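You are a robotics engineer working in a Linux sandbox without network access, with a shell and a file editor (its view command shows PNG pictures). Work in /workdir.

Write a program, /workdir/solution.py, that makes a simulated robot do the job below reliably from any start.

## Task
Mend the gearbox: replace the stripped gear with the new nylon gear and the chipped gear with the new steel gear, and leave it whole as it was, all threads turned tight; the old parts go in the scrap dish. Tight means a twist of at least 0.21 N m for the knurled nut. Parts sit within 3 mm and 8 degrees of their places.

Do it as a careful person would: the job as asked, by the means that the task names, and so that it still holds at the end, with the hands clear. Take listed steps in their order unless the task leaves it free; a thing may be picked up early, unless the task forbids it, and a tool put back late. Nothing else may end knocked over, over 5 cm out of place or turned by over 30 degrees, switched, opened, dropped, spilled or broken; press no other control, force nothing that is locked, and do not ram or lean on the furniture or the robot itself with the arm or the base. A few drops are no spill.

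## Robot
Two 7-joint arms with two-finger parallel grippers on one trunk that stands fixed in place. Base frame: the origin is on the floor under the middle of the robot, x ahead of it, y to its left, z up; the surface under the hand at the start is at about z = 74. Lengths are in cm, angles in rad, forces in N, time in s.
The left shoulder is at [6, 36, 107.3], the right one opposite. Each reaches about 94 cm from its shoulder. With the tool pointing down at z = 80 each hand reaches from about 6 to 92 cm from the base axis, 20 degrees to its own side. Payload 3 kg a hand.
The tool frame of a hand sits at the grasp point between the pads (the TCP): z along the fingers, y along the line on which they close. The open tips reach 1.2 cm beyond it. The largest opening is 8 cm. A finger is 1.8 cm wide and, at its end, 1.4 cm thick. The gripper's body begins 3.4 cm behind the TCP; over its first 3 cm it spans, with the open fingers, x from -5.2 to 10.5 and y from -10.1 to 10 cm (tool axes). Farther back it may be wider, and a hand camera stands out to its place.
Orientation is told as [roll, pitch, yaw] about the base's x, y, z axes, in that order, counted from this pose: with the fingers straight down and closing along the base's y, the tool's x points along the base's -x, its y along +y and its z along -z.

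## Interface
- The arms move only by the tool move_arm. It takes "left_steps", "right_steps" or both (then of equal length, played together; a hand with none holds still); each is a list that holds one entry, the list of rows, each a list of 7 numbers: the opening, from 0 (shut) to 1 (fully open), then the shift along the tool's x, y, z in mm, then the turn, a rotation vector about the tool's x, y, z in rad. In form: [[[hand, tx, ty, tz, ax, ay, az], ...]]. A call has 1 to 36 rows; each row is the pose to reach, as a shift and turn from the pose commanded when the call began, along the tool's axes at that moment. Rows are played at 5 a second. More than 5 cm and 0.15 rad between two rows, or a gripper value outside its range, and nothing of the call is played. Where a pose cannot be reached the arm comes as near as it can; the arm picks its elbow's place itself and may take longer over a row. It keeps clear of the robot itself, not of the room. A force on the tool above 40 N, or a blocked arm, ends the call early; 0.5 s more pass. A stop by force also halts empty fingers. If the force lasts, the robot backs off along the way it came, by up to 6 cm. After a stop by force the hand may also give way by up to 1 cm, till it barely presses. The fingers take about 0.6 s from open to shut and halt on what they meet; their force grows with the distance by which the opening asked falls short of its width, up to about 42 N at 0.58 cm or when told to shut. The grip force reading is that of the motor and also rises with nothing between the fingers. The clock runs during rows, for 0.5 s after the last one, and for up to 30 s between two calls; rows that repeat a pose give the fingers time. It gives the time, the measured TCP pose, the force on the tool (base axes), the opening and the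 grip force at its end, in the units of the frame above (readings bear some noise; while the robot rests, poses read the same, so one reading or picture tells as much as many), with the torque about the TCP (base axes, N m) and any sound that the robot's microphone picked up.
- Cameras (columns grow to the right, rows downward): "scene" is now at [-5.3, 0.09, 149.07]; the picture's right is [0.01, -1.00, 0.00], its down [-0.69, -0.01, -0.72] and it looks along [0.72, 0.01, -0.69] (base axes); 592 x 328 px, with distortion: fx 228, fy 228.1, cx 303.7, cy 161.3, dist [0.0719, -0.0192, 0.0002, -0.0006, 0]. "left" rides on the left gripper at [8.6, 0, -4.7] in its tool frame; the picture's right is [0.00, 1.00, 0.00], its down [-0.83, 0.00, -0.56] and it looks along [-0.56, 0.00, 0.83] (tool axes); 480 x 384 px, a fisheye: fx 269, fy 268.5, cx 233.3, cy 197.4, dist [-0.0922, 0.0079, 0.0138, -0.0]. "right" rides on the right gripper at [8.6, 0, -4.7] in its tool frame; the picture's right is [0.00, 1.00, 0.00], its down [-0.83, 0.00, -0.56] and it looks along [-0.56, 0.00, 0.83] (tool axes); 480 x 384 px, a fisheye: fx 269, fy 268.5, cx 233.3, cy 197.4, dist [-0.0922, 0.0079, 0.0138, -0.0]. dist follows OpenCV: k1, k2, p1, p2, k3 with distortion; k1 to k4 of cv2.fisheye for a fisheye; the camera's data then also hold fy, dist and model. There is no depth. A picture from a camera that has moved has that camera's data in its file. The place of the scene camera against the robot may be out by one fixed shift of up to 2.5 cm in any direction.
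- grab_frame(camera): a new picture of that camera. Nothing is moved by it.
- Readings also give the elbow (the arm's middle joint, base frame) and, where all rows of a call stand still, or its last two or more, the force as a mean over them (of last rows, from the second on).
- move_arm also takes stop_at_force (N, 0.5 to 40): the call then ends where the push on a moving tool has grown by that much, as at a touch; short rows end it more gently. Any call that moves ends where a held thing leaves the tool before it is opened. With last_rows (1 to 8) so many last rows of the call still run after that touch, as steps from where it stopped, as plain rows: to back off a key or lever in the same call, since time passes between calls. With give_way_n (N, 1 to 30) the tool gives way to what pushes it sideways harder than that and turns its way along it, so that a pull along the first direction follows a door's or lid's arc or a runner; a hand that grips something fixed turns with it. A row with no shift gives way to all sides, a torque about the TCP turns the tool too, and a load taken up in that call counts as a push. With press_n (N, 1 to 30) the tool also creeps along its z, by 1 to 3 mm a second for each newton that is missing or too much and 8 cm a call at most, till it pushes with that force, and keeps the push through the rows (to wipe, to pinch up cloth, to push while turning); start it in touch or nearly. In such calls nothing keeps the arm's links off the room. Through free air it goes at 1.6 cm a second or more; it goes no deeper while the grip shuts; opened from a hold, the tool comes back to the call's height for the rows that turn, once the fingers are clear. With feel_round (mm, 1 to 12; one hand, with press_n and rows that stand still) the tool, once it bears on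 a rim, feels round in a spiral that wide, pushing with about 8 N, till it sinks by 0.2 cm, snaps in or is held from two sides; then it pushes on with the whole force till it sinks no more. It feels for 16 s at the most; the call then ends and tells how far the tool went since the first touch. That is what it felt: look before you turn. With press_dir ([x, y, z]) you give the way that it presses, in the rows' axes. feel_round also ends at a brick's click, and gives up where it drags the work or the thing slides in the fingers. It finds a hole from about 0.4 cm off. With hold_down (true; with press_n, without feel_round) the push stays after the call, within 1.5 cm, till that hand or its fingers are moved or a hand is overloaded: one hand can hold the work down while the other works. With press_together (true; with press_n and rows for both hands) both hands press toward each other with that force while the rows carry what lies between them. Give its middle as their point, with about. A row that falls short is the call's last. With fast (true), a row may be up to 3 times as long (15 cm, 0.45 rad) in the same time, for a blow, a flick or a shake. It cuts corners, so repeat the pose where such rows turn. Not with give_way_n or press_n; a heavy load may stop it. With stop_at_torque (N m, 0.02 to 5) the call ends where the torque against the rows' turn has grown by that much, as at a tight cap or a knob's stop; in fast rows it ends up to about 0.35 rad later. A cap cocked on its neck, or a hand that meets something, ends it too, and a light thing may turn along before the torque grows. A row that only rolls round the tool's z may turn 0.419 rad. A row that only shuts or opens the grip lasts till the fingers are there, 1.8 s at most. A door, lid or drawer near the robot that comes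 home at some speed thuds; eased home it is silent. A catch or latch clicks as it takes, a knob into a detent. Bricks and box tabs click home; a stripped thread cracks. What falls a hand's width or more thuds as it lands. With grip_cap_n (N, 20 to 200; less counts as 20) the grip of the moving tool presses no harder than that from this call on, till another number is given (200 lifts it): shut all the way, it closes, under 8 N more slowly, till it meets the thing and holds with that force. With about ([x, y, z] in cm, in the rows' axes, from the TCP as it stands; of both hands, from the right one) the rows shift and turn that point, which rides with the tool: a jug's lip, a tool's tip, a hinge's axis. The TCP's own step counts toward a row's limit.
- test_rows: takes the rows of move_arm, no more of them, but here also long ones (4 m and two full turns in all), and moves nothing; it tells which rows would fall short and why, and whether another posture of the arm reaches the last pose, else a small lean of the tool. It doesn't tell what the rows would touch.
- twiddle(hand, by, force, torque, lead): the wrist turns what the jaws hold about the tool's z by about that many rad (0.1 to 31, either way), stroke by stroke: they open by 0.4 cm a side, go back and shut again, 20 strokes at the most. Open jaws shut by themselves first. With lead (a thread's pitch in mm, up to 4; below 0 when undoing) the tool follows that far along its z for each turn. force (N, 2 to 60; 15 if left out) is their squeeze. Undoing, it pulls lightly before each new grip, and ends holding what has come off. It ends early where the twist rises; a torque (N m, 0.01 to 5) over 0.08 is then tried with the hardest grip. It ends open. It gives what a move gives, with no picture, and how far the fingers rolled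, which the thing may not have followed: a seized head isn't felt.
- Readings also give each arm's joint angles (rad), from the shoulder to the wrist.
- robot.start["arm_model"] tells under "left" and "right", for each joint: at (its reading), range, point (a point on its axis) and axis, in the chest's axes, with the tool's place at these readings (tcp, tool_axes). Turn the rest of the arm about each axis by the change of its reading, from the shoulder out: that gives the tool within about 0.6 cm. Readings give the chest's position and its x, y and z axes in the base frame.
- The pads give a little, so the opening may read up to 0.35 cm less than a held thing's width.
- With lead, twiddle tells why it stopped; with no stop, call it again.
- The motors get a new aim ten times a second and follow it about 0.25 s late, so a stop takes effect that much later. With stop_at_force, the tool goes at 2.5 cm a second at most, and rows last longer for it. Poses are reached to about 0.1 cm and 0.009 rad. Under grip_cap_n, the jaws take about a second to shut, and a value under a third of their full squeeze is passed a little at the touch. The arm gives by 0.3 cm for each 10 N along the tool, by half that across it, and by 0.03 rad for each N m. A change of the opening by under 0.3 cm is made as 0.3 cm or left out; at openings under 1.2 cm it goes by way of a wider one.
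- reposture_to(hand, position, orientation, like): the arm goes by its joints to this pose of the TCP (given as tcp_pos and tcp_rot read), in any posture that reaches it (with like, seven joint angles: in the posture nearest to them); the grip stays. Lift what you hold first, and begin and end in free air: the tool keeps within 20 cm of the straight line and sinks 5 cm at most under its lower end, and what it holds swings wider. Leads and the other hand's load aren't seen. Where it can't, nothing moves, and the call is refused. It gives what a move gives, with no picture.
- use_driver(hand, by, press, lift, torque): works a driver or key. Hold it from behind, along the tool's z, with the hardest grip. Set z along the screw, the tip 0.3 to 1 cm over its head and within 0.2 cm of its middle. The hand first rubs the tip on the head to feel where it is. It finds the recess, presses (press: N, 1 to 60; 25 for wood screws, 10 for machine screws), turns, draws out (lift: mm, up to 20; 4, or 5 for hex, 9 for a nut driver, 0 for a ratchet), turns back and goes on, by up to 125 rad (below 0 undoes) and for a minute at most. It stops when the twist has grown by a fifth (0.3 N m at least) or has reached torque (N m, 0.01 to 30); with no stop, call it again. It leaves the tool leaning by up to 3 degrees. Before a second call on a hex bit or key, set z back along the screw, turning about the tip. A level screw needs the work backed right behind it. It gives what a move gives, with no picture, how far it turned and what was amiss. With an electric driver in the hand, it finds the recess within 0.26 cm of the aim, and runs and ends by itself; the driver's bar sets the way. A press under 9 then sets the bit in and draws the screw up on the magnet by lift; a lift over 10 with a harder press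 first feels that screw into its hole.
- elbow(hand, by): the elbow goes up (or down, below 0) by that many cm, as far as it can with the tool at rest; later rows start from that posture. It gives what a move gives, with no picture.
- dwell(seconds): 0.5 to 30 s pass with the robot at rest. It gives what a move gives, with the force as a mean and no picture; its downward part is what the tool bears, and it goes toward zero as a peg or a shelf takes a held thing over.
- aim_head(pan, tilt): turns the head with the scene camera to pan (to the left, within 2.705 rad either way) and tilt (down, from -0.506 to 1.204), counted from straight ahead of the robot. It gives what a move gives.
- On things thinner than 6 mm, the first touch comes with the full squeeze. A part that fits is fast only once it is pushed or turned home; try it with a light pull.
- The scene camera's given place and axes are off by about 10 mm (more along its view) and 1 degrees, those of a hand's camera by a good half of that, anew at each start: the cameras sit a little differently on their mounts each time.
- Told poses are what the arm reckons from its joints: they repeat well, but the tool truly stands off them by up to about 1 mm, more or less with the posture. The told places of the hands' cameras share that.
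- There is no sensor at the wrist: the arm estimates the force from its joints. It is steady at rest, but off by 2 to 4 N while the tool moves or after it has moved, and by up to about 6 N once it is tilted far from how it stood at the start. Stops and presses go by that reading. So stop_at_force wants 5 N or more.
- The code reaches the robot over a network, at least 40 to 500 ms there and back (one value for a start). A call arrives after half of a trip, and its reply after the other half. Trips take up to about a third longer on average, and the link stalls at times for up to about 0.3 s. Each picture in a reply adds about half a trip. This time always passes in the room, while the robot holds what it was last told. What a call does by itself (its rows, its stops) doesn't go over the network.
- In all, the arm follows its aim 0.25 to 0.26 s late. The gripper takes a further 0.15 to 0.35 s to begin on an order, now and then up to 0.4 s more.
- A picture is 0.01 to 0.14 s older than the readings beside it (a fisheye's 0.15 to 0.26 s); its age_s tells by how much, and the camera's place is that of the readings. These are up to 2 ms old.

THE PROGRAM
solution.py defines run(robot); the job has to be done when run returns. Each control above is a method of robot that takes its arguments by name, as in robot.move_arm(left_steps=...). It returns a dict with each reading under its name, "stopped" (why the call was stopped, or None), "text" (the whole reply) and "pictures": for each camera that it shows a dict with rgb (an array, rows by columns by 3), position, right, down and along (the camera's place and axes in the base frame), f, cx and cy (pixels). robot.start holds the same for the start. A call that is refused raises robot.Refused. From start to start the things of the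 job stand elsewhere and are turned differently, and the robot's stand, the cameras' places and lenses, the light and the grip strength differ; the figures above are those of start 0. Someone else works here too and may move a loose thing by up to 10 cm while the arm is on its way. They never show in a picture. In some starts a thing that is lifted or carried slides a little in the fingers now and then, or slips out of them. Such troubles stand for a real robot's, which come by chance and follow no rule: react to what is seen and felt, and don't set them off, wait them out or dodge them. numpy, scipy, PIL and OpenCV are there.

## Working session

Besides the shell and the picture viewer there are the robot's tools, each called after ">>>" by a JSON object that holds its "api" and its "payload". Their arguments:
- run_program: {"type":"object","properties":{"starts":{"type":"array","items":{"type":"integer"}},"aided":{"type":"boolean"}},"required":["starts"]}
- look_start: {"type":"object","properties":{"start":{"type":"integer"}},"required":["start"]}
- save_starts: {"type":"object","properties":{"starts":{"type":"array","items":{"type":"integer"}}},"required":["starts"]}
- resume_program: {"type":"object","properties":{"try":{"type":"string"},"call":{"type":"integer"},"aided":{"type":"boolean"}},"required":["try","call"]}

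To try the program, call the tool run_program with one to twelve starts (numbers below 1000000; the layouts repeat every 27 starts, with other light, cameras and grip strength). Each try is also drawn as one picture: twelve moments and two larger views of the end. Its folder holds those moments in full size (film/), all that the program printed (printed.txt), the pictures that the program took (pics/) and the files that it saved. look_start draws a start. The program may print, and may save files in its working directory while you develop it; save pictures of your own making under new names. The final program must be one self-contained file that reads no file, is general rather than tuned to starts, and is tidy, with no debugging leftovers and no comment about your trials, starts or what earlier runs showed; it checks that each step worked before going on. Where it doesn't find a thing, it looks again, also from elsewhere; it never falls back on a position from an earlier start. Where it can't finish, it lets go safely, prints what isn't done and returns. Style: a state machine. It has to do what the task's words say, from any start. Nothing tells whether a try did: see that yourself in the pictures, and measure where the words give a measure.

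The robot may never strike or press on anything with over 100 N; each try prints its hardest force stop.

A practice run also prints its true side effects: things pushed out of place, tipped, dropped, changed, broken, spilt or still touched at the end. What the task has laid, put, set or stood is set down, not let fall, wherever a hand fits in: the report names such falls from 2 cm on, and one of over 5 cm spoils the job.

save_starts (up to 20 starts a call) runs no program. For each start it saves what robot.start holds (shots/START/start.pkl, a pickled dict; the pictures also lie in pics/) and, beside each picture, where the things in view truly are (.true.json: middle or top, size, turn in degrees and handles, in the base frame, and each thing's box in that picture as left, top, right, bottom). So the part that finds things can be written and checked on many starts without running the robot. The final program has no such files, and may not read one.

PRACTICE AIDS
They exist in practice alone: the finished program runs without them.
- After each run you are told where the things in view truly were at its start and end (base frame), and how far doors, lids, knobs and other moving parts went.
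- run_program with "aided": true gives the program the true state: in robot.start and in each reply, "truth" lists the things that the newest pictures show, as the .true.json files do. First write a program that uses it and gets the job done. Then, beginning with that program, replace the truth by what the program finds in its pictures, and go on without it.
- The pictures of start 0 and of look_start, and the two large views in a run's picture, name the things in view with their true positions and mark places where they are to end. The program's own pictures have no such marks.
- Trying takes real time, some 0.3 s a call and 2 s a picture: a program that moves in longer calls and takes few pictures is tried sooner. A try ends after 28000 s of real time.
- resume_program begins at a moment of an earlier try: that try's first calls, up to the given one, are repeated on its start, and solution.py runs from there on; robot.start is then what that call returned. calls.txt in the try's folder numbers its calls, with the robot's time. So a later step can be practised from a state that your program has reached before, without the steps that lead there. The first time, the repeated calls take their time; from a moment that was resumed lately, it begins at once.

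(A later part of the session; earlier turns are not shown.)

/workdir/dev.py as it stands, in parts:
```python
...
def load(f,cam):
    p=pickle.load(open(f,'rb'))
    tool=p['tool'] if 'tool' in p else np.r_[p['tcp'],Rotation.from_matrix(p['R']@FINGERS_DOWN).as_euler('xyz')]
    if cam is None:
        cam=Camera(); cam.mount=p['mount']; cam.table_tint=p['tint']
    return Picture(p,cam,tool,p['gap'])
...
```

View /workdir/runs/019_start0/film.png

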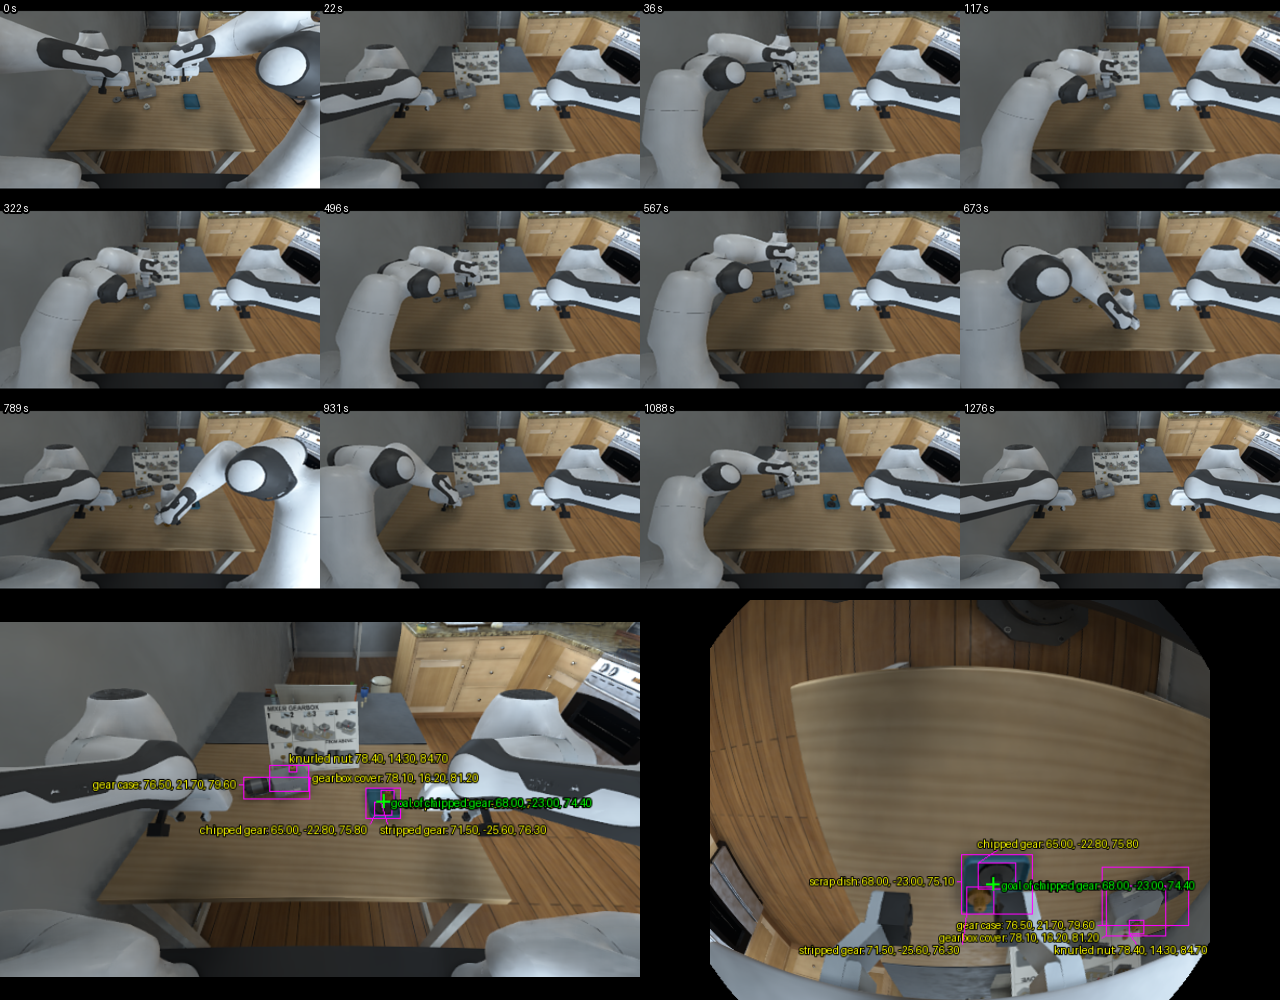

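```bash
cd /workdir && grep -v "move {'[a-z_]*': [0-9]*} " runs/019_start0/log.txt | cut -c1-300 | tail -n +121 | grep -v "picture v\|choose_yaw"
```

```text
         = calibrate_on None chipped gear on None [45.08 -2.03 74.    0.    0.   -1.66] ERR [-0.02 -0.03  0.  ] tilt 0.00 sup [] [ 0.07  0.2  -0.1   2.   -0.61 -0.4 ]
         = spot True chipped gear on None [45.1  -2.07 74.    0.    0.    0.  ] ERR [ 0.   -0.07  0.  ] tilt 0.00 sup [0.62] 
         = track True chipped gear on None [45.1  -2.07 74.    0.    0.    0.  ] ERR [ 0.   -0.07  0.  ] tilt 0.00 sup [0.62] 
       #126 706.7 move {'right_steps': 6, 'stop_at_force': 8} [45.08, -2.05, 77.2] [0.002, 0.0, 0.715] F [-0.3, 1.5, 1.5] Tz -0.08 g 3.49 0.0 E [24, -23, 131] 
     > lift right chipped gear [45.1  -2.07 74.    0.    0.    0.  ]
       = measure_grip None chipped gear on right [45.07 -2.04 74.    0.    0.   -0.  ] ERR [-0.03 -0.04  0.  ] tilt 0.00 sup [0.25] [-0.01  0.   -3.22 -0.   -0.   -0.71]
       #129 710.6 move {'right_steps': 5, 'stop_at_force': 25} [45.13, -2.15, 78.82] [0.002, 0.0, 0.715] F [-0.2, 1.1, -1.8] Tz -0.08 g 2.12 41.8 E [23, -24, 132] 
   > look_at right scrap dish
     = measure_grip None chipped gear on right [ 68.86 -22.82  87.13  -0.    -0.    -0.51] ERR [-0.04 -0.02  0.03] tilt 0.00 sup [0.27] [-0.01  0.   -3.22 -0.   -0.   -0.71]
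     = spot True scrap dish on None [ 68.26 -22.83  74.     0.     0.    -1.57] ERR [0.26 0.17 0.  ] tilt 0.00 yaw 0.001 sup [0.64] 
     = track True scrap dish on None [ 68.26 -22.83  74.     0.     0.    -1.57] ERR [0.26 0.17 0.  ] tilt 0.00 yaw 0.001 sup [0.64] 
   = dish_spot [ 65.01 -22.83  74.4    0.     0.     0.  ]
   > set_down right [ 65.01 -22.83  74.4    0.     0.     0.  ] scrap dish
     = measure_grip None chipped gear on right [ 65.05 -22.82  77.38  -0.    -0.    -0.49] ERR [ 0.05 -0.02  0.08] tilt 0.00 sup [0.24] [-0.01  0.   -3.22 -0.   -0.   -0.71]
     #136 722.0 move {'right_steps': 5, 'stop_at_force': 6} [65.07, -22.83, 77.62] [0.007, -0.002, 0.219] F [-1.2, 0.6, -0.2] Tz -0.03 g 2.12 42.4 E [31, -31, 128] stopped in row 5 (right hand): the force on the tool changed by as much as was asked; the commanded pose now lies on the row's line, as 
 = scrap_chipped_gear State.SCRAP_STRIPPED_GEAR
 > scrap_stripped_gear
   > pick left stripped gear
     > reach_for left stripped gear
       > look_at left gear case -0.23976722185679888
         = track True gear case on None [78.91 14.5  74.    0.    0.   -1.17] ERR [-0.05  0.06  0.  ] tilt 0.00 yaw -0.002 sup [0.88] 
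       #145 742.8 move {'left_steps': 10, 'stop_at_force': 8} [77.1, 18.57, 80.09] [0.0, -0.002, -0.235] F [0.6, 1.7, 1.9] Tz 0.29 g 3.49 0.0 E [36, 30, 120] 
     > lift left stripped gear [77.18 18.61 77.    0.    0.   -1.17]
       = measure_grip None stripped gear on left [77.17 18.56 77.    0.    0.   -1.17] ERR [-0.03 -0.04  0.  ] tilt 0.00 sup [0.39] [ 0.07  0.   -3.09 -0.    0.   -0.94]
       #148 748.7 move {'left_steps': 14, 'stop_at_force': 25} [77.12, 18.59, 84.05] [0.0, -0.002, -0.235] F [2.0, 0.9, -1.6] Tz 0.01 g 2.14 41.7 E [35, 30, 122] 
   = free_spot [45.   -2.   74.    0.    0.   -1.17]
   > set_down left [45.   -2.   74.    0.    0.   -1.17] None
     = measure_grip None stripped gear on left [44.94 -1.91 77.14 -0.   -0.   -1.71] ERR [ 0.04 -0.01  0.04] tilt 0.00 sup [0.4] [ 0.07  0.   -3.09 -0.    0.   -0.94]
     #152 757.0 move {'left_steps': 5, 'stop_at_force': 6} [44.98, -1.98, 77.08] [-0.002, -0.002, -0.775] F [2.4, -0.9, -0.9] Tz 0.19 g 2.14 42.2 E [25, 23, 130] stopped in row 5 (left hand): the force on the tool changed by as much as was asked; the commanded pose now lies on the row's line, as far
   > pick right stripped gear
     > reach_for right stripped gear
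       > look_at right stripped gear 0.7160377258157536
         = track True stripped gear on None [45.05 -2.01 74.    0.    0.   -1.71] ERR [ 0.05 -0.01  0.  ] tilt 0.00 sup [0.71] 
       #159 775.1 move {'right_steps': 10, 'stop_at_force': 8} [45.03, -2.04, 77.07] [0.002, 0.003, 0.714] F [-0.3, 0.6, 2.7] Tz 0.05 g 3.43 0.2 E [25, -24, 131] 
     > lift right stripped gear [45.05 -2.01 74.    0.    0.   -1.71]
       = measure_grip None stripped gear on right [45.06 -2.01 74.   -0.    0.   -1.71] ERR [ 0.06 -0.01  0.  ] tilt 0.00 sup [0.14] [ 0.04  0.   -3.08 -0.   -0.   -2.43]
       #162 779.0 move {'right_steps': 5, 'stop_at_force': 25} [45.03, -2.01, 78.59] [-0.003, -0.003, 0.714] F [-1.3, 0.9, 0.3] Tz -0.02 g 2.12 42.3 E [24, -24, 132] 
   > look_at right scrap dish
     SETBACK the stripped gear slipped out of the fingers
 > scrap_stripped_gear
   > pick right stripped gear
     > reach_for right stripped gear
       > look_at right stripped gear 0.5873621571863042
         = spot True stripped gear on None [46.5  -3.25 74.    0.    0.    0.  ] ERR [ 0.2  -0.15  0.  ] tilt 0.00 sup [0.71] 
         = track True stripped gear on None [46.5  -3.25 74.    0.    0.    0.  ] ERR [ 0.2  -0.15  0.  ] tilt 0.00 sup [0.71] 
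         = track True stripped gear on None [46.33 -3.14 74.    0.    0.    0.  ] ERR [ 0.03 -0.04  0.  ] tilt 0.00 sup [0.69] 
       #172 793.6 move {'right_steps': 9, 'stop_at_force': 8} [46.32, -3.21, 77.12] [-0.003, 0.0, 0.686] F [-2.3, 1.4, 1.6] Tz -0.01 g 3.42 0.0 E [25, -24, 131] 
     > lift right stripped gear [46.33 -3.14 74.    0.    0.    0.  ]
       = measure_grip None stripped gear on right [46.36 -3.19 74.    0.    0.    0.  ] ERR [0.06 0.01 0.  ] tilt 0.00 sup [0.14] [ 0.05  0.   -3.13  0.    0.   -0.69]
       #175 797.5 move {'right_steps': 5, 'stop_at_force': 25} [46.33, -3.17, 78.6] [-0.003, 0.0, 0.686] F [-0.4, 0.1, -1.1] Tz -0.07 g 2.11 41.9 E [24, -25, 132] 
   > look_at right scrap dish
     = measure_grip None stripped gear on right [ 68.23 -22.89  87.02   0.     0.01  -0.48] ERR [0.03 0.01 0.02] tilt 0.00 sup [0.18] [ 0.05  0.   -3.13  0.    0.   -0.69]
     = spot True scrap dish on None [ 68.23 -23.27  74.     0.     0.    -1.58] ERR [ 0.23 -0.27  0.  ] tilt 0.00 yaw -0.007 sup [0.6] 
     = track True scrap dish on None [ 68.23 -23.27  74.     0.     0.    -1.58] ERR [ 0.23 -0.27  0.  ] tilt 0.00 yaw -0.007 sup [0.6] 
   = dish_spot [ 71.46 -25.54  74.4    0.     0.     0.  ]
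   > set_down right [ 71.46 -25.54  74.4    0.     0.     0.  ] scrap dish
     = measure_grip None stripped gear on right [ 71.53 -25.55  77.42   0.01  -0.    -0.53] ERR [ 0.03 -0.05  0.02] tilt 0.00 sup [0.17] [ 0.05  0.   -3.13  0.    0.   -0.69]
     #181 807.6 move {'right_steps': 5, 'stop_at_force': 6} [71.44, -25.47, 77.54] [-0.009, -0.003, 0.159] F [-0.6, 0.6, 0.8] Tz -0.07 g 2.11 42.4 E [34, -32, 124] stopped in row 5 (right hand): the force on the tool changed by as much as was asked; the commanded pose now lies on the row's line, as 
 = scrap_stripped_gear State.FIT_NYLON_GEAR
 > fit_nylon_gear
   > look_at left gear case
     = track True gear case on None [78.93 14.47 74.    0.    0.   -1.17] ERR [-0.03  0.02  0.  ] tilt 0.00 yaw -0.002 sup [0.89] 
   > pick left nylon gear
     > reach_for left nylon gear
       > look_at left nylon gear -0.39219987375692766
         = track True nylon gear on None [61.93 13.27 74.    0.    0.    0.  ] ERR [0.03 0.07 0.  ] tilt 0.00 sup [0.68] 
       #190 829.4 move {'left_steps': 10, 'stop_at_force': 8} [62.0, 13.26, 77.13] [-0.003, -0.003, -0.388] F [1.3, 0.9, -1.6] Tz 0.25 g 3.43 0.1 E [31, 28, 127] 
     > lift left nylon gear [61.93 13.27 74.    0.    0.    0.  ]
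       = measure_grip None nylon gear on left [61.93 13.28 74.    0.    0.   -0.  ] ERR [ 0.03 -0.02 -0.  ] tilt 0.00 sup [0.51] [-0.07  0.   -3.13  0.01  0.    0.39]
       #193 833.3 move {'left_steps': 5, 'stop_at_force': 25} [61.95, 13.24, 78.63] [-0.005, -0.003, -0.388] F [0.6, -0.5, 0.0] Tz 0.04 g 2.16 42.0 E [30, 29, 128] 
   > thread_on left
     > look_at left gear case -0.23997600646752557
       = measure_grip None nylon gear on left [78.9  14.57 87.6   0.   -0.    0.15] ERR [ 0.   -0.03 -0.  ] tilt 0.00 sup [0.43] [-0.07  0.   -3.13  0.01  0.    0.39]
       = track True gear case on None [78.9  14.49 74.    0.    0.   -1.17] ERR [-0.06  0.05  0.  ] tilt 0.00 yaw -0.002 sup [0.85] 
     #198 844.2 move {'left_steps': 3, 'press_n': 8, 'feel_round': 4} [77.21, 18.57, 80.14] [-0.005, -0.003, -0.234] F [-0.9, -0.4, -0.6] Tz 0.23 g 2.16 42.5 E [36, 30, 120] the left tool went since the first touch: [-0.03, 0.01, -3.15]|stopped in row 3 (left hand): it sank and bears again, or is he
   = thread_on 0.009956740164867028
 = fit_nylon_gear State.FIT_STEEL_GEAR
 > fit_steel_gear
   > look_at left gear case
     = track True gear case on None [78.86 14.5  74.    0.    0.   -1.17] ERR [-0.1   0.06  0.  ] tilt 0.00 yaw -0.003 sup [0.89] 
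   > pick left steel gear
     > reach_for left steel gear
       > look_at left steel gear 0.04949080069243878
         = track True steel gear on None [70.55 39.08 74.    0.    0.    0.  ] ERR [ 0.05 -0.02  0.  ] tilt 0.00 sup [0.69] 
       #208 861.0 move {'left_steps': 6, 'stop_at_force': 8} [70.58, 39.07, 77.2] [-0.006, 0.002, 0.045] F [0.9, -1.3, 1.6] Tz 0.19 g 3.43 0.0 E [33, 37, 125] 
     > lift left steel gear [70.55 39.08 74.    0.    0.    0.  ]
       = measure_grip None steel gear on left [70.55 39.07 74.    0.    0.    0.  ] ERR [ 0.05 -0.03  0.  ] tilt 0.00 sup [0.47] [-0.02  0.   -3.21  0.01 -0.   -0.05]
       #211 864.9 move {'left_steps': 5, 'stop_at_force': 25} [70.58, 39.08, 78.67] [-0.005, 0.003, 0.045] F [-1.4, -2.8, -3.6] Tz 0.12 g 2.14 42.5 E [33, 37, 126] 
   > thread_on left
     > look_at left gear case -0.28688267597657907
       = measure_grip None steel gear on left [78.92 14.45 87.56  0.01 -0.   -0.33] ERR [ 0.02 -0.05  0.06] tilt 0.00 sup [0.52] [-0.02  0.   -3.21  0.01 -0.   -0.05]
       = track True gear case on None [78.9  14.48 74.    0.    0.   -1.17] ERR [-0.06  0.03  0.  ] tilt 0.00 yaw -0.002 sup [0.86] 
     #218 882.9 move {'left_steps': 3, 'press_n': 8, 'feel_round': 4} [78.91, 14.4, 81.89] [-0.005, 0.002, -0.292] F [2.0, -2.2, -3.3] Tz 0.14 g 2.14 41.7 E [36, 28, 118] the left tool went since the first touch: [-0.1, -0.01, 0.0]|stopped in row 3 (left hand): it sank and bears again, or is held fr
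   = thread_on -0.019968797100489155
 = fit_steel_gear State.FIT_COVER
 > fit_cover
   > look_at left gear case
     = track True gear case on None [78.85 14.47 74.    0.    0.   -1.17] ERR [-0.01  0.03  0.  ] tilt 0.00 yaw -0.004 sup [0.9] 
   > pick left cover
     > reach_for left cover
       > look_at left cover 0.34564777075134456
         = track True cover on None [62.5  -3.78 74.    0.    0.   -1.17] ERR [0.04 0.08 0.  ] tilt 0.00 yaw -0.004 sup [0.79] 
       #226 897.3 move {'left_steps': 8, 'stop_at_force': 8} [62.49, -3.74, 78.89] [-0.002, -0.002, 0.345] F [-0.5, -2.9, -0.3] Tz 0.2 g 4.86 0.1 E [30, 20, 123] 
     > lift left cover [62.5  -3.78 74.    0.    0.   -1.17]
       = measure_grip None cover on left [62.48 -3.72 74.    0.    0.   -1.17] ERR [0.11 0.05 0.  ] tilt 0.00 yaw -0.004 sup [0.75] [ 0.02  0.   -4.89  0.   -0.   -1.53]
       #229 901.4 move {'left_steps': 5, 'stop_at_force': 25} [62.54, -3.71, 80.37] [0.007, 0.002, 0.352] F [0.0, -3.3, -3.9] Tz -0.06 g 3.59 42.3 E [29, 20, 124] 
   > thread_on left
     > look_at left gear case 0.35239513033082753
       = measure_grip None cover on left [78.87 14.45 87.59  0.01 -0.01 -1.18] ERR [0.1  0.02 0.09] tilt 0.02 yaw -0.006 sup [0.64] [ 0.02  0.   -4.89  0.   -0.   -1.53]
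       = track True gear case on None [78.87 14.45 74.    0.    0.   -1.17] ERR [0.01 0.01 0.  ] tilt 0.00 yaw -0.002 sup [0.77] 
     #234 916.5 move {'left_steps': 3, 'press_n': 8, 'feel_round': 4} [78.79, 14.4, 83.44] [0.0, 0.003, 0.36] F [1.0, -1.7, -1.7] Tz 0.13 g 3.59 42.2 E [35, 27, 119] the left tool went since the first touch: [-0.14, -0.01, -0.03]|stopped in row 3 (left hand): it sank and bears again, or is held from
   = thread_on -0.04998965975570968
 = fit_cover State.START_NUT
 > start_nut
   > look_at left gear case
     = track True gear case on None [78.79 14.49 74.    0.    0.   -1.18] ERR [0.06 0.08 0.  ] tilt 0.00 yaw 0.008 sup [0.72] 
   > pick left knurled nut
     > reach_for left knurled nut
       > look_at left knurled nut -0.1773294624223232
         = track True knurled nut on None [61.99 26.02 74.    0.    0.   -0.17] ERR [-0.01  0.02  0.  ] tilt 0.00 sup [0.94] 
       #242 931.4 move {'left_steps': 8, 'stop_at_force': 8} [62.03, 25.98, 75.52] [-0.002, -0.007, -0.182] F [1.1, -1.3, 0.5] Tz 0.28 g 4.18 0.0 E [31, 32, 128] 
     > lift left knurled nut [61.99 26.02 74.    0.    0.   -0.17]
       = measure_grip None knurled nut on left [61.99 26.   74.   -0.    0.   -0.17] ERR [-0.01 -0.    0.  ] tilt 0.00 sup [0.63] [-0.06  0.   -1.53  0.    0.01  0.01]
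       #245 935.1 move {'left_steps': 5, 'stop_at_force': 25} [61.98, 26.02, 77.02] [-0.002, -0.007, -0.182] F [1.1, -0.7, 0.2] Tz -0.04 g 2.92 42.1 E [30, 33, 129] 
   > thread_on left
     > look_at left gear case -0.2872989746858158
       = measure_grip None knurled nut on left [78.78 14.46 87.45  0.    0.01 -0.27] ERR [-0.02 -0.04 -0.05] tilt 0.00 sup [0.21] [-0.06  0.   -1.53  0.    0.01  0.01]
       = track True gear case on None [78.88 14.46 74.    0.    0.   -1.19] ERR [0.15 0.06 0.  ] tilt 0.00 yaw -0.000 sup [0.67] 
     #252 948.2 move {'left_steps': 3, 'press_n': 8, 'feel_round': 4} [78.8, 14.37, 86.06] [0.0, -0.007, -0.292] F [1.3, -0.3, 1.6] Tz 0.29 g 2.92 42.1 E [35, 28, 120] the left tool went since the first touch: [-0.06, -0.03, -0.41]|stopped in row 3 (left hand): it sank and bears again, or is held fr
   = thread_on 0.7301332394464453
 = start_nut State.TIGHTEN_NUT
 > tighten_nut
   #254 1018.7 twid {'by': 20, 'force': 20, 'lead': 1.25, 'torque': 0.3} [78.74, 14.4, 85.6] [0.012, 0.005, 2.321] F [1.0, -1.2, 0.6] Tz 0.16 g 4.56 0.0 E [37, 34, 118] fingers rolled: 19.373|strokes: 7
   #258 1088.3 twid {'by': 20, 'force': 20, 'lead': 1.25, 'torque': 0.3} [78.75, 14.39, 85.26] [-0.001, 0.014, 2.311] F [2.1, -2.5, 0.7] Tz 0.1 g 4.56 0.0 E [37, 34, 118] fingers rolled: 15.708|strokes: 6
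   #260 1167.0 twid {'by': 20, 'force': 20, 'lead': 1.25, 'torque': 0.3} [78.7, 14.32, 85.23] [0.0, -0.007, -0.48] F [0.0, -0.2, -0.1] Tz 0.19 g 4.54 0.1 E [35, 28, 120] fingers rolled: 9.076|strokes: 9
   #264 1231.8 twid {'by': 20, 'force': 20, 'lead': 1.25, 'torque': 0.3} [78.38, 14.3, 85.47] [0.002, 0.0, 2.169] F [2.5, -0.8, -2.1] Tz 0.15 g 4.61 0.1 E [37, 35, 118] fingers rolled: 12.758|strokes: 7
   #266 1270.0 twid {'by': 20, 'force': 20, 'lead': 1.25, 'torque': 0.3} [78.45, 14.28, 85.44] [0.0, -0.001, -0.429] F [1.2, 0.5, 1.7] Tz 0.07 g 4.51 0.1 E [35, 28, 120] fingers rolled: 3.578|strokes: 4|stopped: the twist at the wrist rose to the torque asked for
 = tighten_nut State.INSPECT
 > inspect
 = inspect State.DONE
```

```bash
cd /workdir && grep  "twid" runs/019_start7/log.txt runs/019_start5/log.txt | cut -c1-330; ls runs/019_start0 runs/019_start0/pics | head -100
```

```text
runs/019_start7/log.txt:   #22 107.8 twid {'by': -20, 'force': 30, 'lead': -1.25} [51.21, -6.96, 85.6] [0.0, 0.005, -1.69] F [-0.1, 1.7, 0.0] Tz 0.19 g 4.56 0.0 E [28, -38, 132] fingers rolled: -16.581|strokes: 6
runs/019_start7/log.txt:   #26 185.3 twid {'by': -20, 'force': 30, 'lead': -1.25} [51.17, -6.94, 85.83] [0.007, 0.002, -1.684] F [-0.9, 2.7, 1.0] Tz 0.16 g 4.47 0.1 E [28, -38, 132] fingers rolled: -15.708|strokes: 6
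runs/019_start7/log.txt:   #28 232.2 twid {'by': -20, 'force': 30, 'lead': -1.25} [51.17, -6.91, 86.42] [0.0, -0.004, -1.677] F [-0.1, 3.1, -0.9] Tz 0.09 g 2.87 28.5 E [27, -38, 132] fingers rolled: -9.425|strokes: 4|stopped: it has come off its thread and is still held
runs/019_start7/log.txt:   #168 565.5 twid {'by': 20, 'force': 20, 'lead': 1.25, 'torque': 0.3} [51.09, -6.83, 85.68] [-0.002, 0.003, -1.887] F [0.4, 2.8, 0.9] Tz 0.08 g 4.48 0.0 E [15, -18, 133] fingers rolled: 18.151|strokes: 7
runs/019_start7/log.txt:   #170 630.7 twid {'by': 20, 'force': 20, 'lead': 1.25, 'torque': 0.3} [51.04, -6.9, 85.39] [-0.007, 0.002, -1.895] F [0.0, 1.7, -0.3] Tz 0.11 g 4.48 0.2 E [15, -18, 133] fingers rolled: 15.708|strokes: 6
runs/019_start7/log.txt:   #172 667.8 twid {'by': 20, 'force': 20, 'lead': 1.25, 'torque': 0.3} [51.02, -6.91, 85.36] [0.0, 0.005, 1.258] F [-0.4, 2.3, 0.8] Tz 0.16 g 4.52 0.0 E [20, -25, 135] fingers rolled: 4.102|strokes: 4|stopped: the twist at the wrist rose to the torque asked for
runs/019_start5/log.txt:   #24 120.0 twid {'by': -20, 'force': 30, 'lead': -1.25} [79.69, -13.45, 85.55] [0.002, 0.0, -2.475] F [-0.9, -3.6, -2.8] Tz -0.02 g 4.58 0.0 E [37, -33, 117] fingers rolled: -16.057|strokes: 6
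runs/019_start5/log.txt:   #28 188.0 twid {'by': -20, 'force': 30, 'lead': -1.25} [79.7, -13.47, 85.74] [0.002, 0.0, -2.466] F [1.7, -2.4, -1.9] Tz 0.01 g 4.65 0.2 E [37, -33, 117] fingers rolled: -12.566|strokes: 5
runs/019_start5/log.txt:   #31 255.4 twid {'by': -20, 'force': 30, 'lead': -1.25} [79.66, -13.47, 86.02] [0.012, 0.0, -2.461] F [0.6, -3.4, -1.3] Tz 0.05 g 4.62 0.1 E [37, -32, 117] fingers rolled: -12.566|strokes: 5
runs/019_start5/log.txt:   #34 329.9 twid {'by': -20, 'force': 30, 'lead': -1.25} [79.68, -13.55, 86.6] [0.0, 0.017, -2.461] F [-1.0, -2.4, -1.5] Tz -0.06 g 4.51 0.0 E [37, -33, 118] fingers rolled: -12.584|strokes: 6
runs/019_start5/log.txt:   #38 405.8 twid {'by': -20, 'force': 30, 'lead': -1.25} [79.67, -13.58, 86.99] [0.0, 0.01, -2.463] F [0.8, -3.8, -2.2] Tz -0.01 g 4.51 0.0 E [37, -33, 118] fingers rolled: -12.584|strokes: 6
runs/019_start5/log.txt:   #41 480.2 twid {'by': -20, 'force': 30, 'lead': -1.25} [79.69, -13.55, 87.34] [0.0, 0.01, -2.468] F [0.5, -2.2, -2.8] Tz -0.02 g 4.48 0.1 E [37, -33, 118] fingers rolled: -12.584|strokes: 6
runs/019_start5/log.txt:   #51 543.2 twid {'by': -20, 'force': 30, 'lead': -1.25} [80.06, -13.46, 85.93] [0.004, 0.009, -2.496] F [-1.6, -2.8, -2.4] Tz -0.11 g 2.9 28.9 E [37, -33, 116] fingers rolled: -7.697|strokes: 6|stopped: it has come off its thread and is still held
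runs/019_start5/log.txt:   #234 1030.9 twid {'by': 20, 'force': 20, 'lead': 1.25, 'torque': 0.3} [79.37, -13.97, 85.62] [0.003, 0.009, -1.637] F [-0.7, -2.5, -1.4] Tz -0.08 g 4.51 0.0 E [34, -25, 119] stops so far: 1, the hardest at 40 N|fingers rolled: 17.628|strokes: 7
runs/019_start5/log.txt:   #236 1097.5 twid {'by': 20, 'force': 20, 'lead': 1.25, 'torque': 0.3} [79.36, -14.0, 85.37] [-0.005, 0.012, -1.641] F [-1.3, -4.4, -0.9] Tz -0.08 g 4.48 0.0 E [35, -25, 118] stops so far: 1, the hardest at 40 N|fingers rolled: 15.708|strokes: 6
runs/019_start5/log.txt:   #240 1138.0 twid {'by': 20, 'force': 20, 'lead': 1.25, 'torque': 0.3} [79.3, -14.08, 85.27] [0.0, 0.007, 0.99] F [0.9, -2.1, -0.8] Tz -0.16 g 4.44 0.1 E [36, -29, 119] stops so far: 1, the hardest at 40 N|fingers rolled: 4.538|strokes: 4|stopped: the twist at the wrist rose to the torque asked for
runs/019_start0:
calls.txt
film
film.png
log.txt
pics
printed.txt
solution.py
v001.pkl
v002.pkl
v003.pkl
v004.pkl
v005.pkl
v006.pkl
v007.pkl
v008.pkl
v009.pkl
v010.pkl
v011.pkl
v012.pkl
v013.pkl
v014.pkl
v015.pkl
v016.pkl
v017.pkl
v018.pkl
v019.pkl
v020.pkl
v021.pkl
v022.pkl
v023.pkl
v024.pkl
v025.pkl
v026.pkl
v027.pkl
v028.pkl
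v029.pkl
v030.pkl
v031.pkl
v032.pkl
v033.pkl
v034.pkl
v035.pkl
v036.pkl
v037.pkl
v038.pkl
v039.pkl
v040.pkl
v041.pkl
v042.pkl
v043.pkl
v044.pkl
v045.pkl
v046.pkl
v047.pkl
v048.pkl
v049.pkl
v050.pkl
v051.pkl
v052.pkl
v053.pkl
v054.pkl

runs/019_start0/pics:
000_left.json
000_left.png
000_right.json
000_right.png
000_scene.json
000_scene.png
004_left.json
004_left.png
008_right.json
008_right.png
012_left.json
012_left.png
015_left.json
015_left.png
017_left.json
017_left.png
020_left.json
020_left.png
022_left.json
022_left.png
025_left.json
025_left.png
053_left.json
053_left.png
083_left.json
083_left.png
086_left.json
086_left.png
092_left.json
092_left.png
095_left.json
095_left.png
100_left.json
100_left.png
105_left.json
105_left.png
```

```bash
cd /workdir && cat > t11.py <<'E'
from dev import *
import sys
run=sys.argv[1]; names=sys.argv[2].split(',')
for k in sys.argv[3:]:
    f=f'runs/{run}/v{int(k):03d}.pkl'; p=pickle.load(open(f,'rb'))
    print(k,'tool',p['tool'],'gap',p['gap'])
    for t in p['truth']:
        if any(n in t['name'] for n in names): print('    ',{a:b for a,b in t.items() if a in('name','centre','yaw','tilt','foot_top_z')})
E
python3 t11.py 019_start0 nut,case 8 9 10 11 12; python3 t11.py 019_start5 nut,case 8 9 10; grep -v "move {'[a-z_]*': [0-9]*} " runs/019_start5/log.txt | cut -c1-300 | sed -n '25,50p'; sed -n 25,75p runs/019_start0/log.txt | cut -c1-200
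```

```text
8 tool [77.78  12.68  95.69  -0.002  0.003 -0.316] gap 8.01
     {'name': 'gear case', 'centre': [76.2, 20.3, 79.6], 'yaw': -73.0, 'tilt': 0, 'foot_top_z': [74.0, 85.1]}
     {'name': 'knurled nut', 'centre': [77.8, 12.7, 84.7], 'yaw': -73.0, 'tilt': 0, 'foot_top_z': [83.8, 85.7]}
9 tool [77.78  12.88  95.76   0.     0.002 -0.314] gap 8.01
     {'name': 'gear case', 'centre': [76.1, 20.1, 79.6], 'yaw': -74.0, 'tilt': 0, 'foot_top_z': [74.0, 85.1]}
     {'name': 'knurled nut', 'centre': [77.5, 12.5, 85.5], 'yaw': 42.0, 'tilt': 0, 'foot_top_z': [84.5, 86.4]}
10 tool [77.92  13.13  95.66   0.002 -0.003 -0.316] gap 7.97
     {'name': 'gear case', 'centre': [76.7, 21.8, 79.6], 'yaw': -67.0, 'tilt': 0, 'foot_top_z': [74.0, 85.1]}
     {'name': 'knurled nut', 'centre': [78.9, 14.5, 85.5], 'yaw': 0.0, 'tilt': 0, 'foot_top_z': [84.5, 86.4]}
11 tool [78.96  14.59  95.68  -0.002  0.005 -0.314] gap 7.97
     {'name': 'gear case', 'centre': [76.7, 21.8, 79.6], 'yaw': -67.0, 'tilt': 0, 'foot_top_z': [74.0, 85.1]}
     {'name': 'knurled nut', 'centre': [78.9, 14.5, 85.5], 'yaw': 0.0, 'tilt': 0, 'foot_top_z': [84.5, 86.4]}
12 tool [78.81  14.47  85.88   0.002 -0.007  1.761] gap 2.99
     {'name': 'gear case', 'centre': [76.7, 21.8, 79.6], 'yaw': -67.0, 'tilt': 0, 'foot_top_z': [74.0, 85.1]}
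     {'name': 'knurled nut', 'centre': [78.8, 14.5, 86.0], 'yaw': -82.0, 'tilt': 0, 'foot_top_z': [85.0, 86.9]}
8 tool [ 79.74  -13.35   95.66    0.      0.002   0.299] gap 8.01
     {'name': 'gear case', 'centre': [75.1, -7.2, 79.6], 'yaw': -48.0, 'tilt': 0, 'foot_top_z': [74.0, 85.1]}
     {'name': 'knurled nut', 'centre': [79.7, -13.4, 84.7], 'yaw': -48.0, 'tilt': 0, 'foot_top_z': [83.8, 85.7]}
9 tool [ 79.67  -13.34   95.71   -0.002  -0.002   0.3  ] gap 7.98
     {'name': 'gear case', 'centre': [75.1, -7.4, 79.6], 'yaw': -48.0, 'tilt': 0, 'foot_top_z': [74.0, 85.1]}
     {'name': 'knurled nut', 'centre': [79.6, -13.6, 85.5], 'yaw': 151.0, 'tilt': 0, 'foot_top_z': [84.5, 86.4]}
10 tool [ 80.06  -13.46   85.93    0.004   0.009   3.787] gap 2.9
     {'name': 'gear case', 'centre': [75.2, -7.4, 79.6], 'yaw': -47.0, 'tilt': 0, 'foot_top_z': [74.0, 85.1]}
     {'name': 'knurled nut', 'centre': [79.8, -13.6, 85.9], 'yaw': -10.0, 'tilt': 0, 'foot_top_z': [85.0, 86.9]}
     #23 50.5 move {'right_steps': 9, 'stop_at_force': 8} [79.72, -13.37, 85.23] [-0.005, 0.0, 0.298] F [2.0, -2.2, -0.4] Tz -0.04 g 4.2 0.1 E [36, -28, 118] 
   #24 120.0 twid {'by': -20, 'force': 30, 'lead': -1.25} [79.69, -13.45, 85.55] [0.002, 0.0, -2.475] F [-0.9, -3.6, -2.8] Tz -0.02 g 4.58 0.0 E [37, -33, 117] fingers rolled: -16.057|strokes: 6
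   #28 188.0 twid {'by': -20, 'force': 30, 'lead': -1.25} [79.7, -13.47, 85.74] [0.002, 0.0, -2.466] F [1.7, -2.4, -1.9] Tz 0.01 g 4.65 0.2 E [37, -33, 117] fingers rolled: -12.566|strokes: 5
   #31 255.4 twid {'by': -20, 'force': 30, 'lead': -1.25} [79.66, -13.47, 86.02] [0.012, 0.0, -2.461] F [0.6, -3.4, -1.3] Tz 0.05 g 4.62 0.1 E [37, -32, 117] fingers rolled: -12.566|strokes: 5
   #34 329.9 twid {'by': -20, 'force': 30, 'lead': -1.25} [79.68, -13.55, 86.6] [0.0, 0.017, -2.461] F [-1.0, -2.4, -1.5] Tz -0.06 g 4.51 0.0 E [37, -33, 118] fingers rolled: -12.584|strokes: 6
   #38 405.8 twid {'by': -20, 'force': 30, 'lead': -1.25} [79.67, -13.58, 86.99] [0.0, 0.01, -2.463] F [0.8, -3.8, -2.2] Tz -0.01 g 4.51 0.0 E [37, -33, 118] fingers rolled: -12.584|strokes: 6
   #41 480.2 twid {'by': -20, 'force': 30, 'lead': -1.25} [79.69, -13.55, 87.34] [0.0, 0.01, -2.468] F [0.5, -2.2, -2.8] Tz -0.02 g 4.48 0.1 E [37, -33, 118] fingers rolled: -12.584|strokes: 6
   SETBACK the nut doesn't come off
 > remove_nut
   > reach_for right knurled nut
     = choose_yaw 0.2974413727618817
     > look_at right gear case 0.2974413727618817
       #47 picture v009 right
       = spot True gear case on None [ 79.68 -13.49  74.     0.     0.    -0.84] ERR [0.04 0.13 0.  ] tilt 0.00 yaw -0.003 sup [0.64] 
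       = track True gear case on None [ 79.68 -13.49  74.     0.     0.    -0.84] ERR [0.04 0.13 0.  ] tilt 0.00 yaw -0.003 sup [0.64] 
     = choose_yaw 0.29652344230332794
     #50 500.2 move {'right_steps': 9, 'stop_at_force': 8} [79.68, -13.45, 85.32] [-0.002, 0.0, 0.297] F [0.1, -1.9, -1.4] Tz 0.09 g 4.17 0.0 E [36, -27, 118] 
   #51 543.2 twid {'by': -20, 'force': 30, 'lead': -1.25} [80.06, -13.46, 85.93] [0.004, 0.009, -2.496] F [-1.6, -2.8, -2.4] Tz -0.11 g 2.9 28.9 E [37, -33, 116] fingers rolled: -7.697|strokes: 6|stopped: it has come off its thread and is still held
   > lift right knurled nut [ 80.06 -13.46  84.43   0.     0.01   3.79]
     #52 picture v010 right
     = measure_grip None knurled nut on right [ 80.06 -13.46  84.43   0.     0.01  -2.5 ] ERR [ 0.26  0.14 -0.57] tilt 0.00 sup [0.04] [ 0.01  0.   -1.5  -0.    0.   -0.  ]
     #53 545.9 move {'right_steps': 5, 'stop_at_force': 25} [80.07, -13.45, 87.42] [0.004, 0.009, -2.496] F [-0.6, -2.2, -4.5] Tz -0.08 g 2.9 36.9 E [37, -33, 117] 
   = free_spot [ 63.  -17.   74.    0.    0.   -2.5]
   > set_down right [ 63.  -17.   74.    0.    0.   -2.5] None
     = choose_yaw 0.3217505543966422
     #56 picture v011 right
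         #12 31.6 move {'left_steps': 9} [77.34, 12.57, 94.76] [0.0, 0.007, 0.58] F [-0.7, 0.0, -0.1] Tz 0.15 g 8.01 0.0 E [33, 27, 124] 
         #13 picture v005 left
         #14 35.9 move {'left_steps': 16} [77.41, 12.58, 94.68] [0.007, 0.0, -1.217] F [1.9, -0.3, -1.1] Tz 0.07 g 8.01 0.1 E [34, 30, 124] 
         #15 picture v006 left
         #16 38.6 move {'left_steps': 9} [77.4, 12.68, 90.16] [-0.002, 0.002, -0.314] F [0.0, -0.8, 0.5] Tz 0.09 g 8.01 0.0 E [34, 29, 122] 
         #17 picture v007 left
       = calibrate_on None gear case on None [77.79 12.79 74.    0.    0.   -1.26] ERR [0.11 0.04 0.  ] tilt 0.00 yaw 0.009 sup [] [ 0.4  -0.4   1.17  0.02 -0.49  0.1 ]
       #18 41.5 move {'left_steps': 5} [77.78, 12.68, 95.69] [-0.002, 0.003, -0.316] F [0.7, 0.6, 0.6] Tz 0.08 g 8.01 0.1 E [33, 29, 124] 
       #19 picture v008 left
       = track True gear case on None [77.81 12.81 74.    0.    0.   -1.27] ERR [0.13 0.05 0.  ] tilt 0.00 yaw 0.007 sup [0.82] 
     = choose_yaw -0.31240932593313236
     #20 43.7 move {'left_steps': 5} [77.83, 12.85, 89.32] [0.002, -0.004, -0.307] F [-0.3, -1.8, 0.7] Tz 0.27 g 4.2 0.1 E [34, 29, 122] 
     #21 44.9 move {'left_steps': 3} [77.84, 12.84, 87.75] [0.0, 0.002, -0.312] F [0.2, 0.1, -1.6] Tz 0.34 g 4.2 0.0 E [35, 28, 121] 
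     #22 46.0 move {'left_steps': 2} [77.86, 12.85, 87.63] [0.0, 0.002, -0.312] F [0.3, -0.6, -1.3] Tz 0.36 g 4.2 0.0 E [35, 28, 121] 
     #23 47.1 move {'left_steps': 2} [77.73, 12.75, 87.74] [0.0, 0.002, -0.312] F [0.0, -1.4, -0.2] Tz 0.27 g 4.2 0.0 E [35, 28, 121] 
     #24 49.6 move {'left_steps': 9, 'stop_at_force': 8} [77.9, 12.81, 85.33] [0.001, -0.005, -0.312] F [2.3, -1.1, 1.8] Tz 0.32 g 4.2 0.1 E [35, 28, 120] 
   #25 117.0 twid {'by': -20, 'force': 30, 'lead': -1.25} [77.75, 12.71, 85.65] [0.015, -0.005, 1.602] F [1.5, -1.8, -0.5] Tz 0.06 g 4.54 0.0 E [34, 24, 120] fingers rolled: -14.486|strokes: 6
   #26 118.1 move {'left_steps': 2} [77.79, 12.77, 85.61] [0.001, 0.003, 1.602] F [1.0, -2.1, -0.1] Tz 0.09 g 4.54 0.1 E [34, 24, 120] 
   #27 182.0 twid {'by': -20, 'force': 30, 'lead': -1.25} [77.7, 12.71, 85.91] [0.002, 0.011, 1.606] F [1.2, -1.7, -1.7] Tz 0.13 g 4.52 0.0 E [34, 24, 120] fingers rolled: -12.566|strokes: 5
   #28 183.1 move {'left_steps': 2} [77.78, 12.79, 85.91] [0.002, 0.002, 1.606] F [2.2, -2.1, -1.5] Tz 0.13 g 4.52 0.0 E [33, 24, 120] 
   #29 246.8 twid {'by': -20, 'force': 30, 'lead': -1.25} [77.67, 12.65, 86.12] [0.007, -0.002, 1.608] F [0.4, -1.1, -1.0] Tz 0.13 g 4.52 0.0 E [34, 24, 120] fingers rolled: -12.566|strokes: 5
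   #30 247.9 move {'left_steps': 2} [77.84, 12.83, 86.09] [-0.002, -0.002, 1.607] F [-0.3, -0.8, -2.2] Tz 0.12 g 4.52 0.0 E [34, 24, 120] 
   #31 322.0 twid {'by': -20, 'force': 30, 'lead': -1.25} [77.66, 12.68, 86.43] [0.002, -0.007, 1.564] F [0.6, -0.5, -0.3] Tz -0.02 g 4.49 0.1 E [33, 24, 120] fingers rolled: -12.584|strokes: 6
   #32 323.1 move {'left_steps': 2} [77.81, 12.83, 86.46] [0.002, 0.002, 1.564] F [0.8, -0.3, -0.3] Tz 0.02 g 4.49 0.0 E [33, 24, 120] 
   #33 395.6 twid {'by': -20, 'force': 30, 'lead': -1.25} [77.63, 12.73, 86.82] [0.0, 0.003, 1.534] F [2.3, 0.2, -1.8] Tz 0.22 g 4.47 0.1 E [33, 24, 121] fingers rolled: -12.584|strokes: 6
   #34 396.7 move {'left_steps': 2} [77.8, 12.84, 86.83] [0.0, 0.003, 1.534] F [1.0, 1.0, -2.0] Tz 0.18 g 4.47 0.0 E [33, 24, 121] 
   #35 467.0 twid {'by': -20, 'force': 30, 'lead': -1.25} [77.52, 12.53, 87.14] [0.0, 0.002, 1.519] F [1.2, 0.2, 0.0] Tz 0.19 g 4.44 0.2 E [33, 24, 121] fingers rolled: -12.584|strokes: 6
   #36 468.0 move {'left_steps': 2} [77.82, 12.87, 87.18] [0.0, 0.002, 1.519] F [0.8, -0.2, -0.2] Tz 0.19 g 4.44 0.0 E [33, 24, 121] 
   #37 469.1 move {'left_steps': 2} [77.81, 12.72, 87.17] [-0.001, 0.002, 1.519] F [1.2, 0.1, 0.2] Tz 0.14 g 4.44 0.0 E [33, 24, 121] 
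   #38 470.2 move {'left_steps': 2} [77.8, 12.83, 87.06] [0.0, -0.007, 1.518] F [0.1, 0.5, 0.0] Tz 0.09 g 4.44 0.1 E [33, 24, 121] 
   SETBACK the nut doesn't come off
 > remove_nut
   > reach_for left knurled nut
     = choose_yaw -0.31240932593313236
     > look_at left gear case -0.31240932593313236
       #39 474.3 move {'left_steps': 17} [77.78, 12.88, 95.76] [0.0, 0.002, -0.314] F [2.9, -0.6, -0.9] Tz 0.11 g 8.01 0.1 E [33, 28, 124] 
       #40 picture v009 left
       = spot True gear case on None [77.62 12.6  74.    0.    0.   -1.28] ERR [0.17 0.07 0.  ] tilt 0.00 yaw 0.010 sup [0.61] 
       = track True gear case on None [77.62 12.6  74.    0.    0.   -1.28] ERR [0.17 0.07 0.  ] tilt 0.00 yaw 0.010 sup [0.61] 
     = choose_yaw -0.31580022096371885
     #41 477.3 move {'left_steps': 5} [77.67, 12.6, 89.29] [0.0, 0.002, -0.313] F [2.2, -0.5, -1.7] Tz 0.04 g 4.2 0.1 E [34, 28, 122] 
     #42 478.6 move {'left_steps': 3} [77.61, 12.51, 87.72] [0.002, -0.005, -0.313] F [2.2, -1.0, -0.2] Tz 0.18 g 4.2 0.1 E [34, 28, 121] 
     #43 479.7 move {'left_steps': 2} [77.61, 12.61, 87.71] [-0.004, -0.002, -0.321] F [1.6, -1.0, -1.0] Tz 0.05 g 4.2 0.1 E [34, 28, 121] 
     #44 482.1 move {'left_steps': 9, 'stop_at_force': 8} [77.61, 12.64, 85.21] [-0.003, -0.002, -0.311] F [1.6, 1.1, 0.8] Tz 0.34 g 4.2 0.1 E [35, 28, 120] 
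   #45 495.9 twid {'by': -20, 'force': 30, 'lead': -1.25} [77.51, 12.54, 85.24] [0.0, 0.002, 0.036] F [0.5, -1.1, -0.4] Tz 0.06 g 4.67 0.1 E [34, 27, 120] fingers rolled: -0.367|strokes: 2|stopped: it
   #46 497.0 move {'left_steps': 2} [77.62, 12.54, 85.24] [0.0, 0.002, 0.036] F [0.7, -1.1, 0.1] Tz 0.06 g 4.67 0.0 E [35, 27, 120] 
   #47 536.5 twid {'by': -20, 'force': 30, 'lead': -1.25} [77.36, 12.34, 85.31] [0.003, 0.007, 0.742] F [1.7, 0.4, 0.5] Tz 0.24 g 0.0 30.7 E [34, 25, 120] fingers rolled: -3.84|strokes: 3|stopped: the
   #48 537.6 move {'left_steps': 2} [77.45, 12.42, 85.36] [-0.002, 0.0, 0.741] F [-2.5, -3.2, 1.3] Tz 0.24 g 0.0 30.8 E [34, 25, 120] 
   #49 538.7 move {'left_steps': 2} [77.48, 12.38, 85.38] [-0.003, 0.0, 0.74] F [-6.0, -6.6, 3.9] Tz 0.27 g 0.0 29.8 E [34, 25, 120] 
   #50 539.8 move {'left_steps': 2} [77.57, 12.41, 85.4] [0.003, 0.0, 0.743] F [-8.1, -8.0, 5.1] Tz 0.23 g 0.0 30.8 E [34, 25, 120] 
   #51 542.0 twid {'by': -20, 'force': 30, 'lead': -1.25} [77.4, 12.51, 85.38] [0.005, 0.0, 0.746] F [0.5, 0.1, 0.9] Tz 0.15 g 0.0 30.4 E [34, 25, 120] fingers rolled: 0.0|strokes: 0|stopped: the jaws
```

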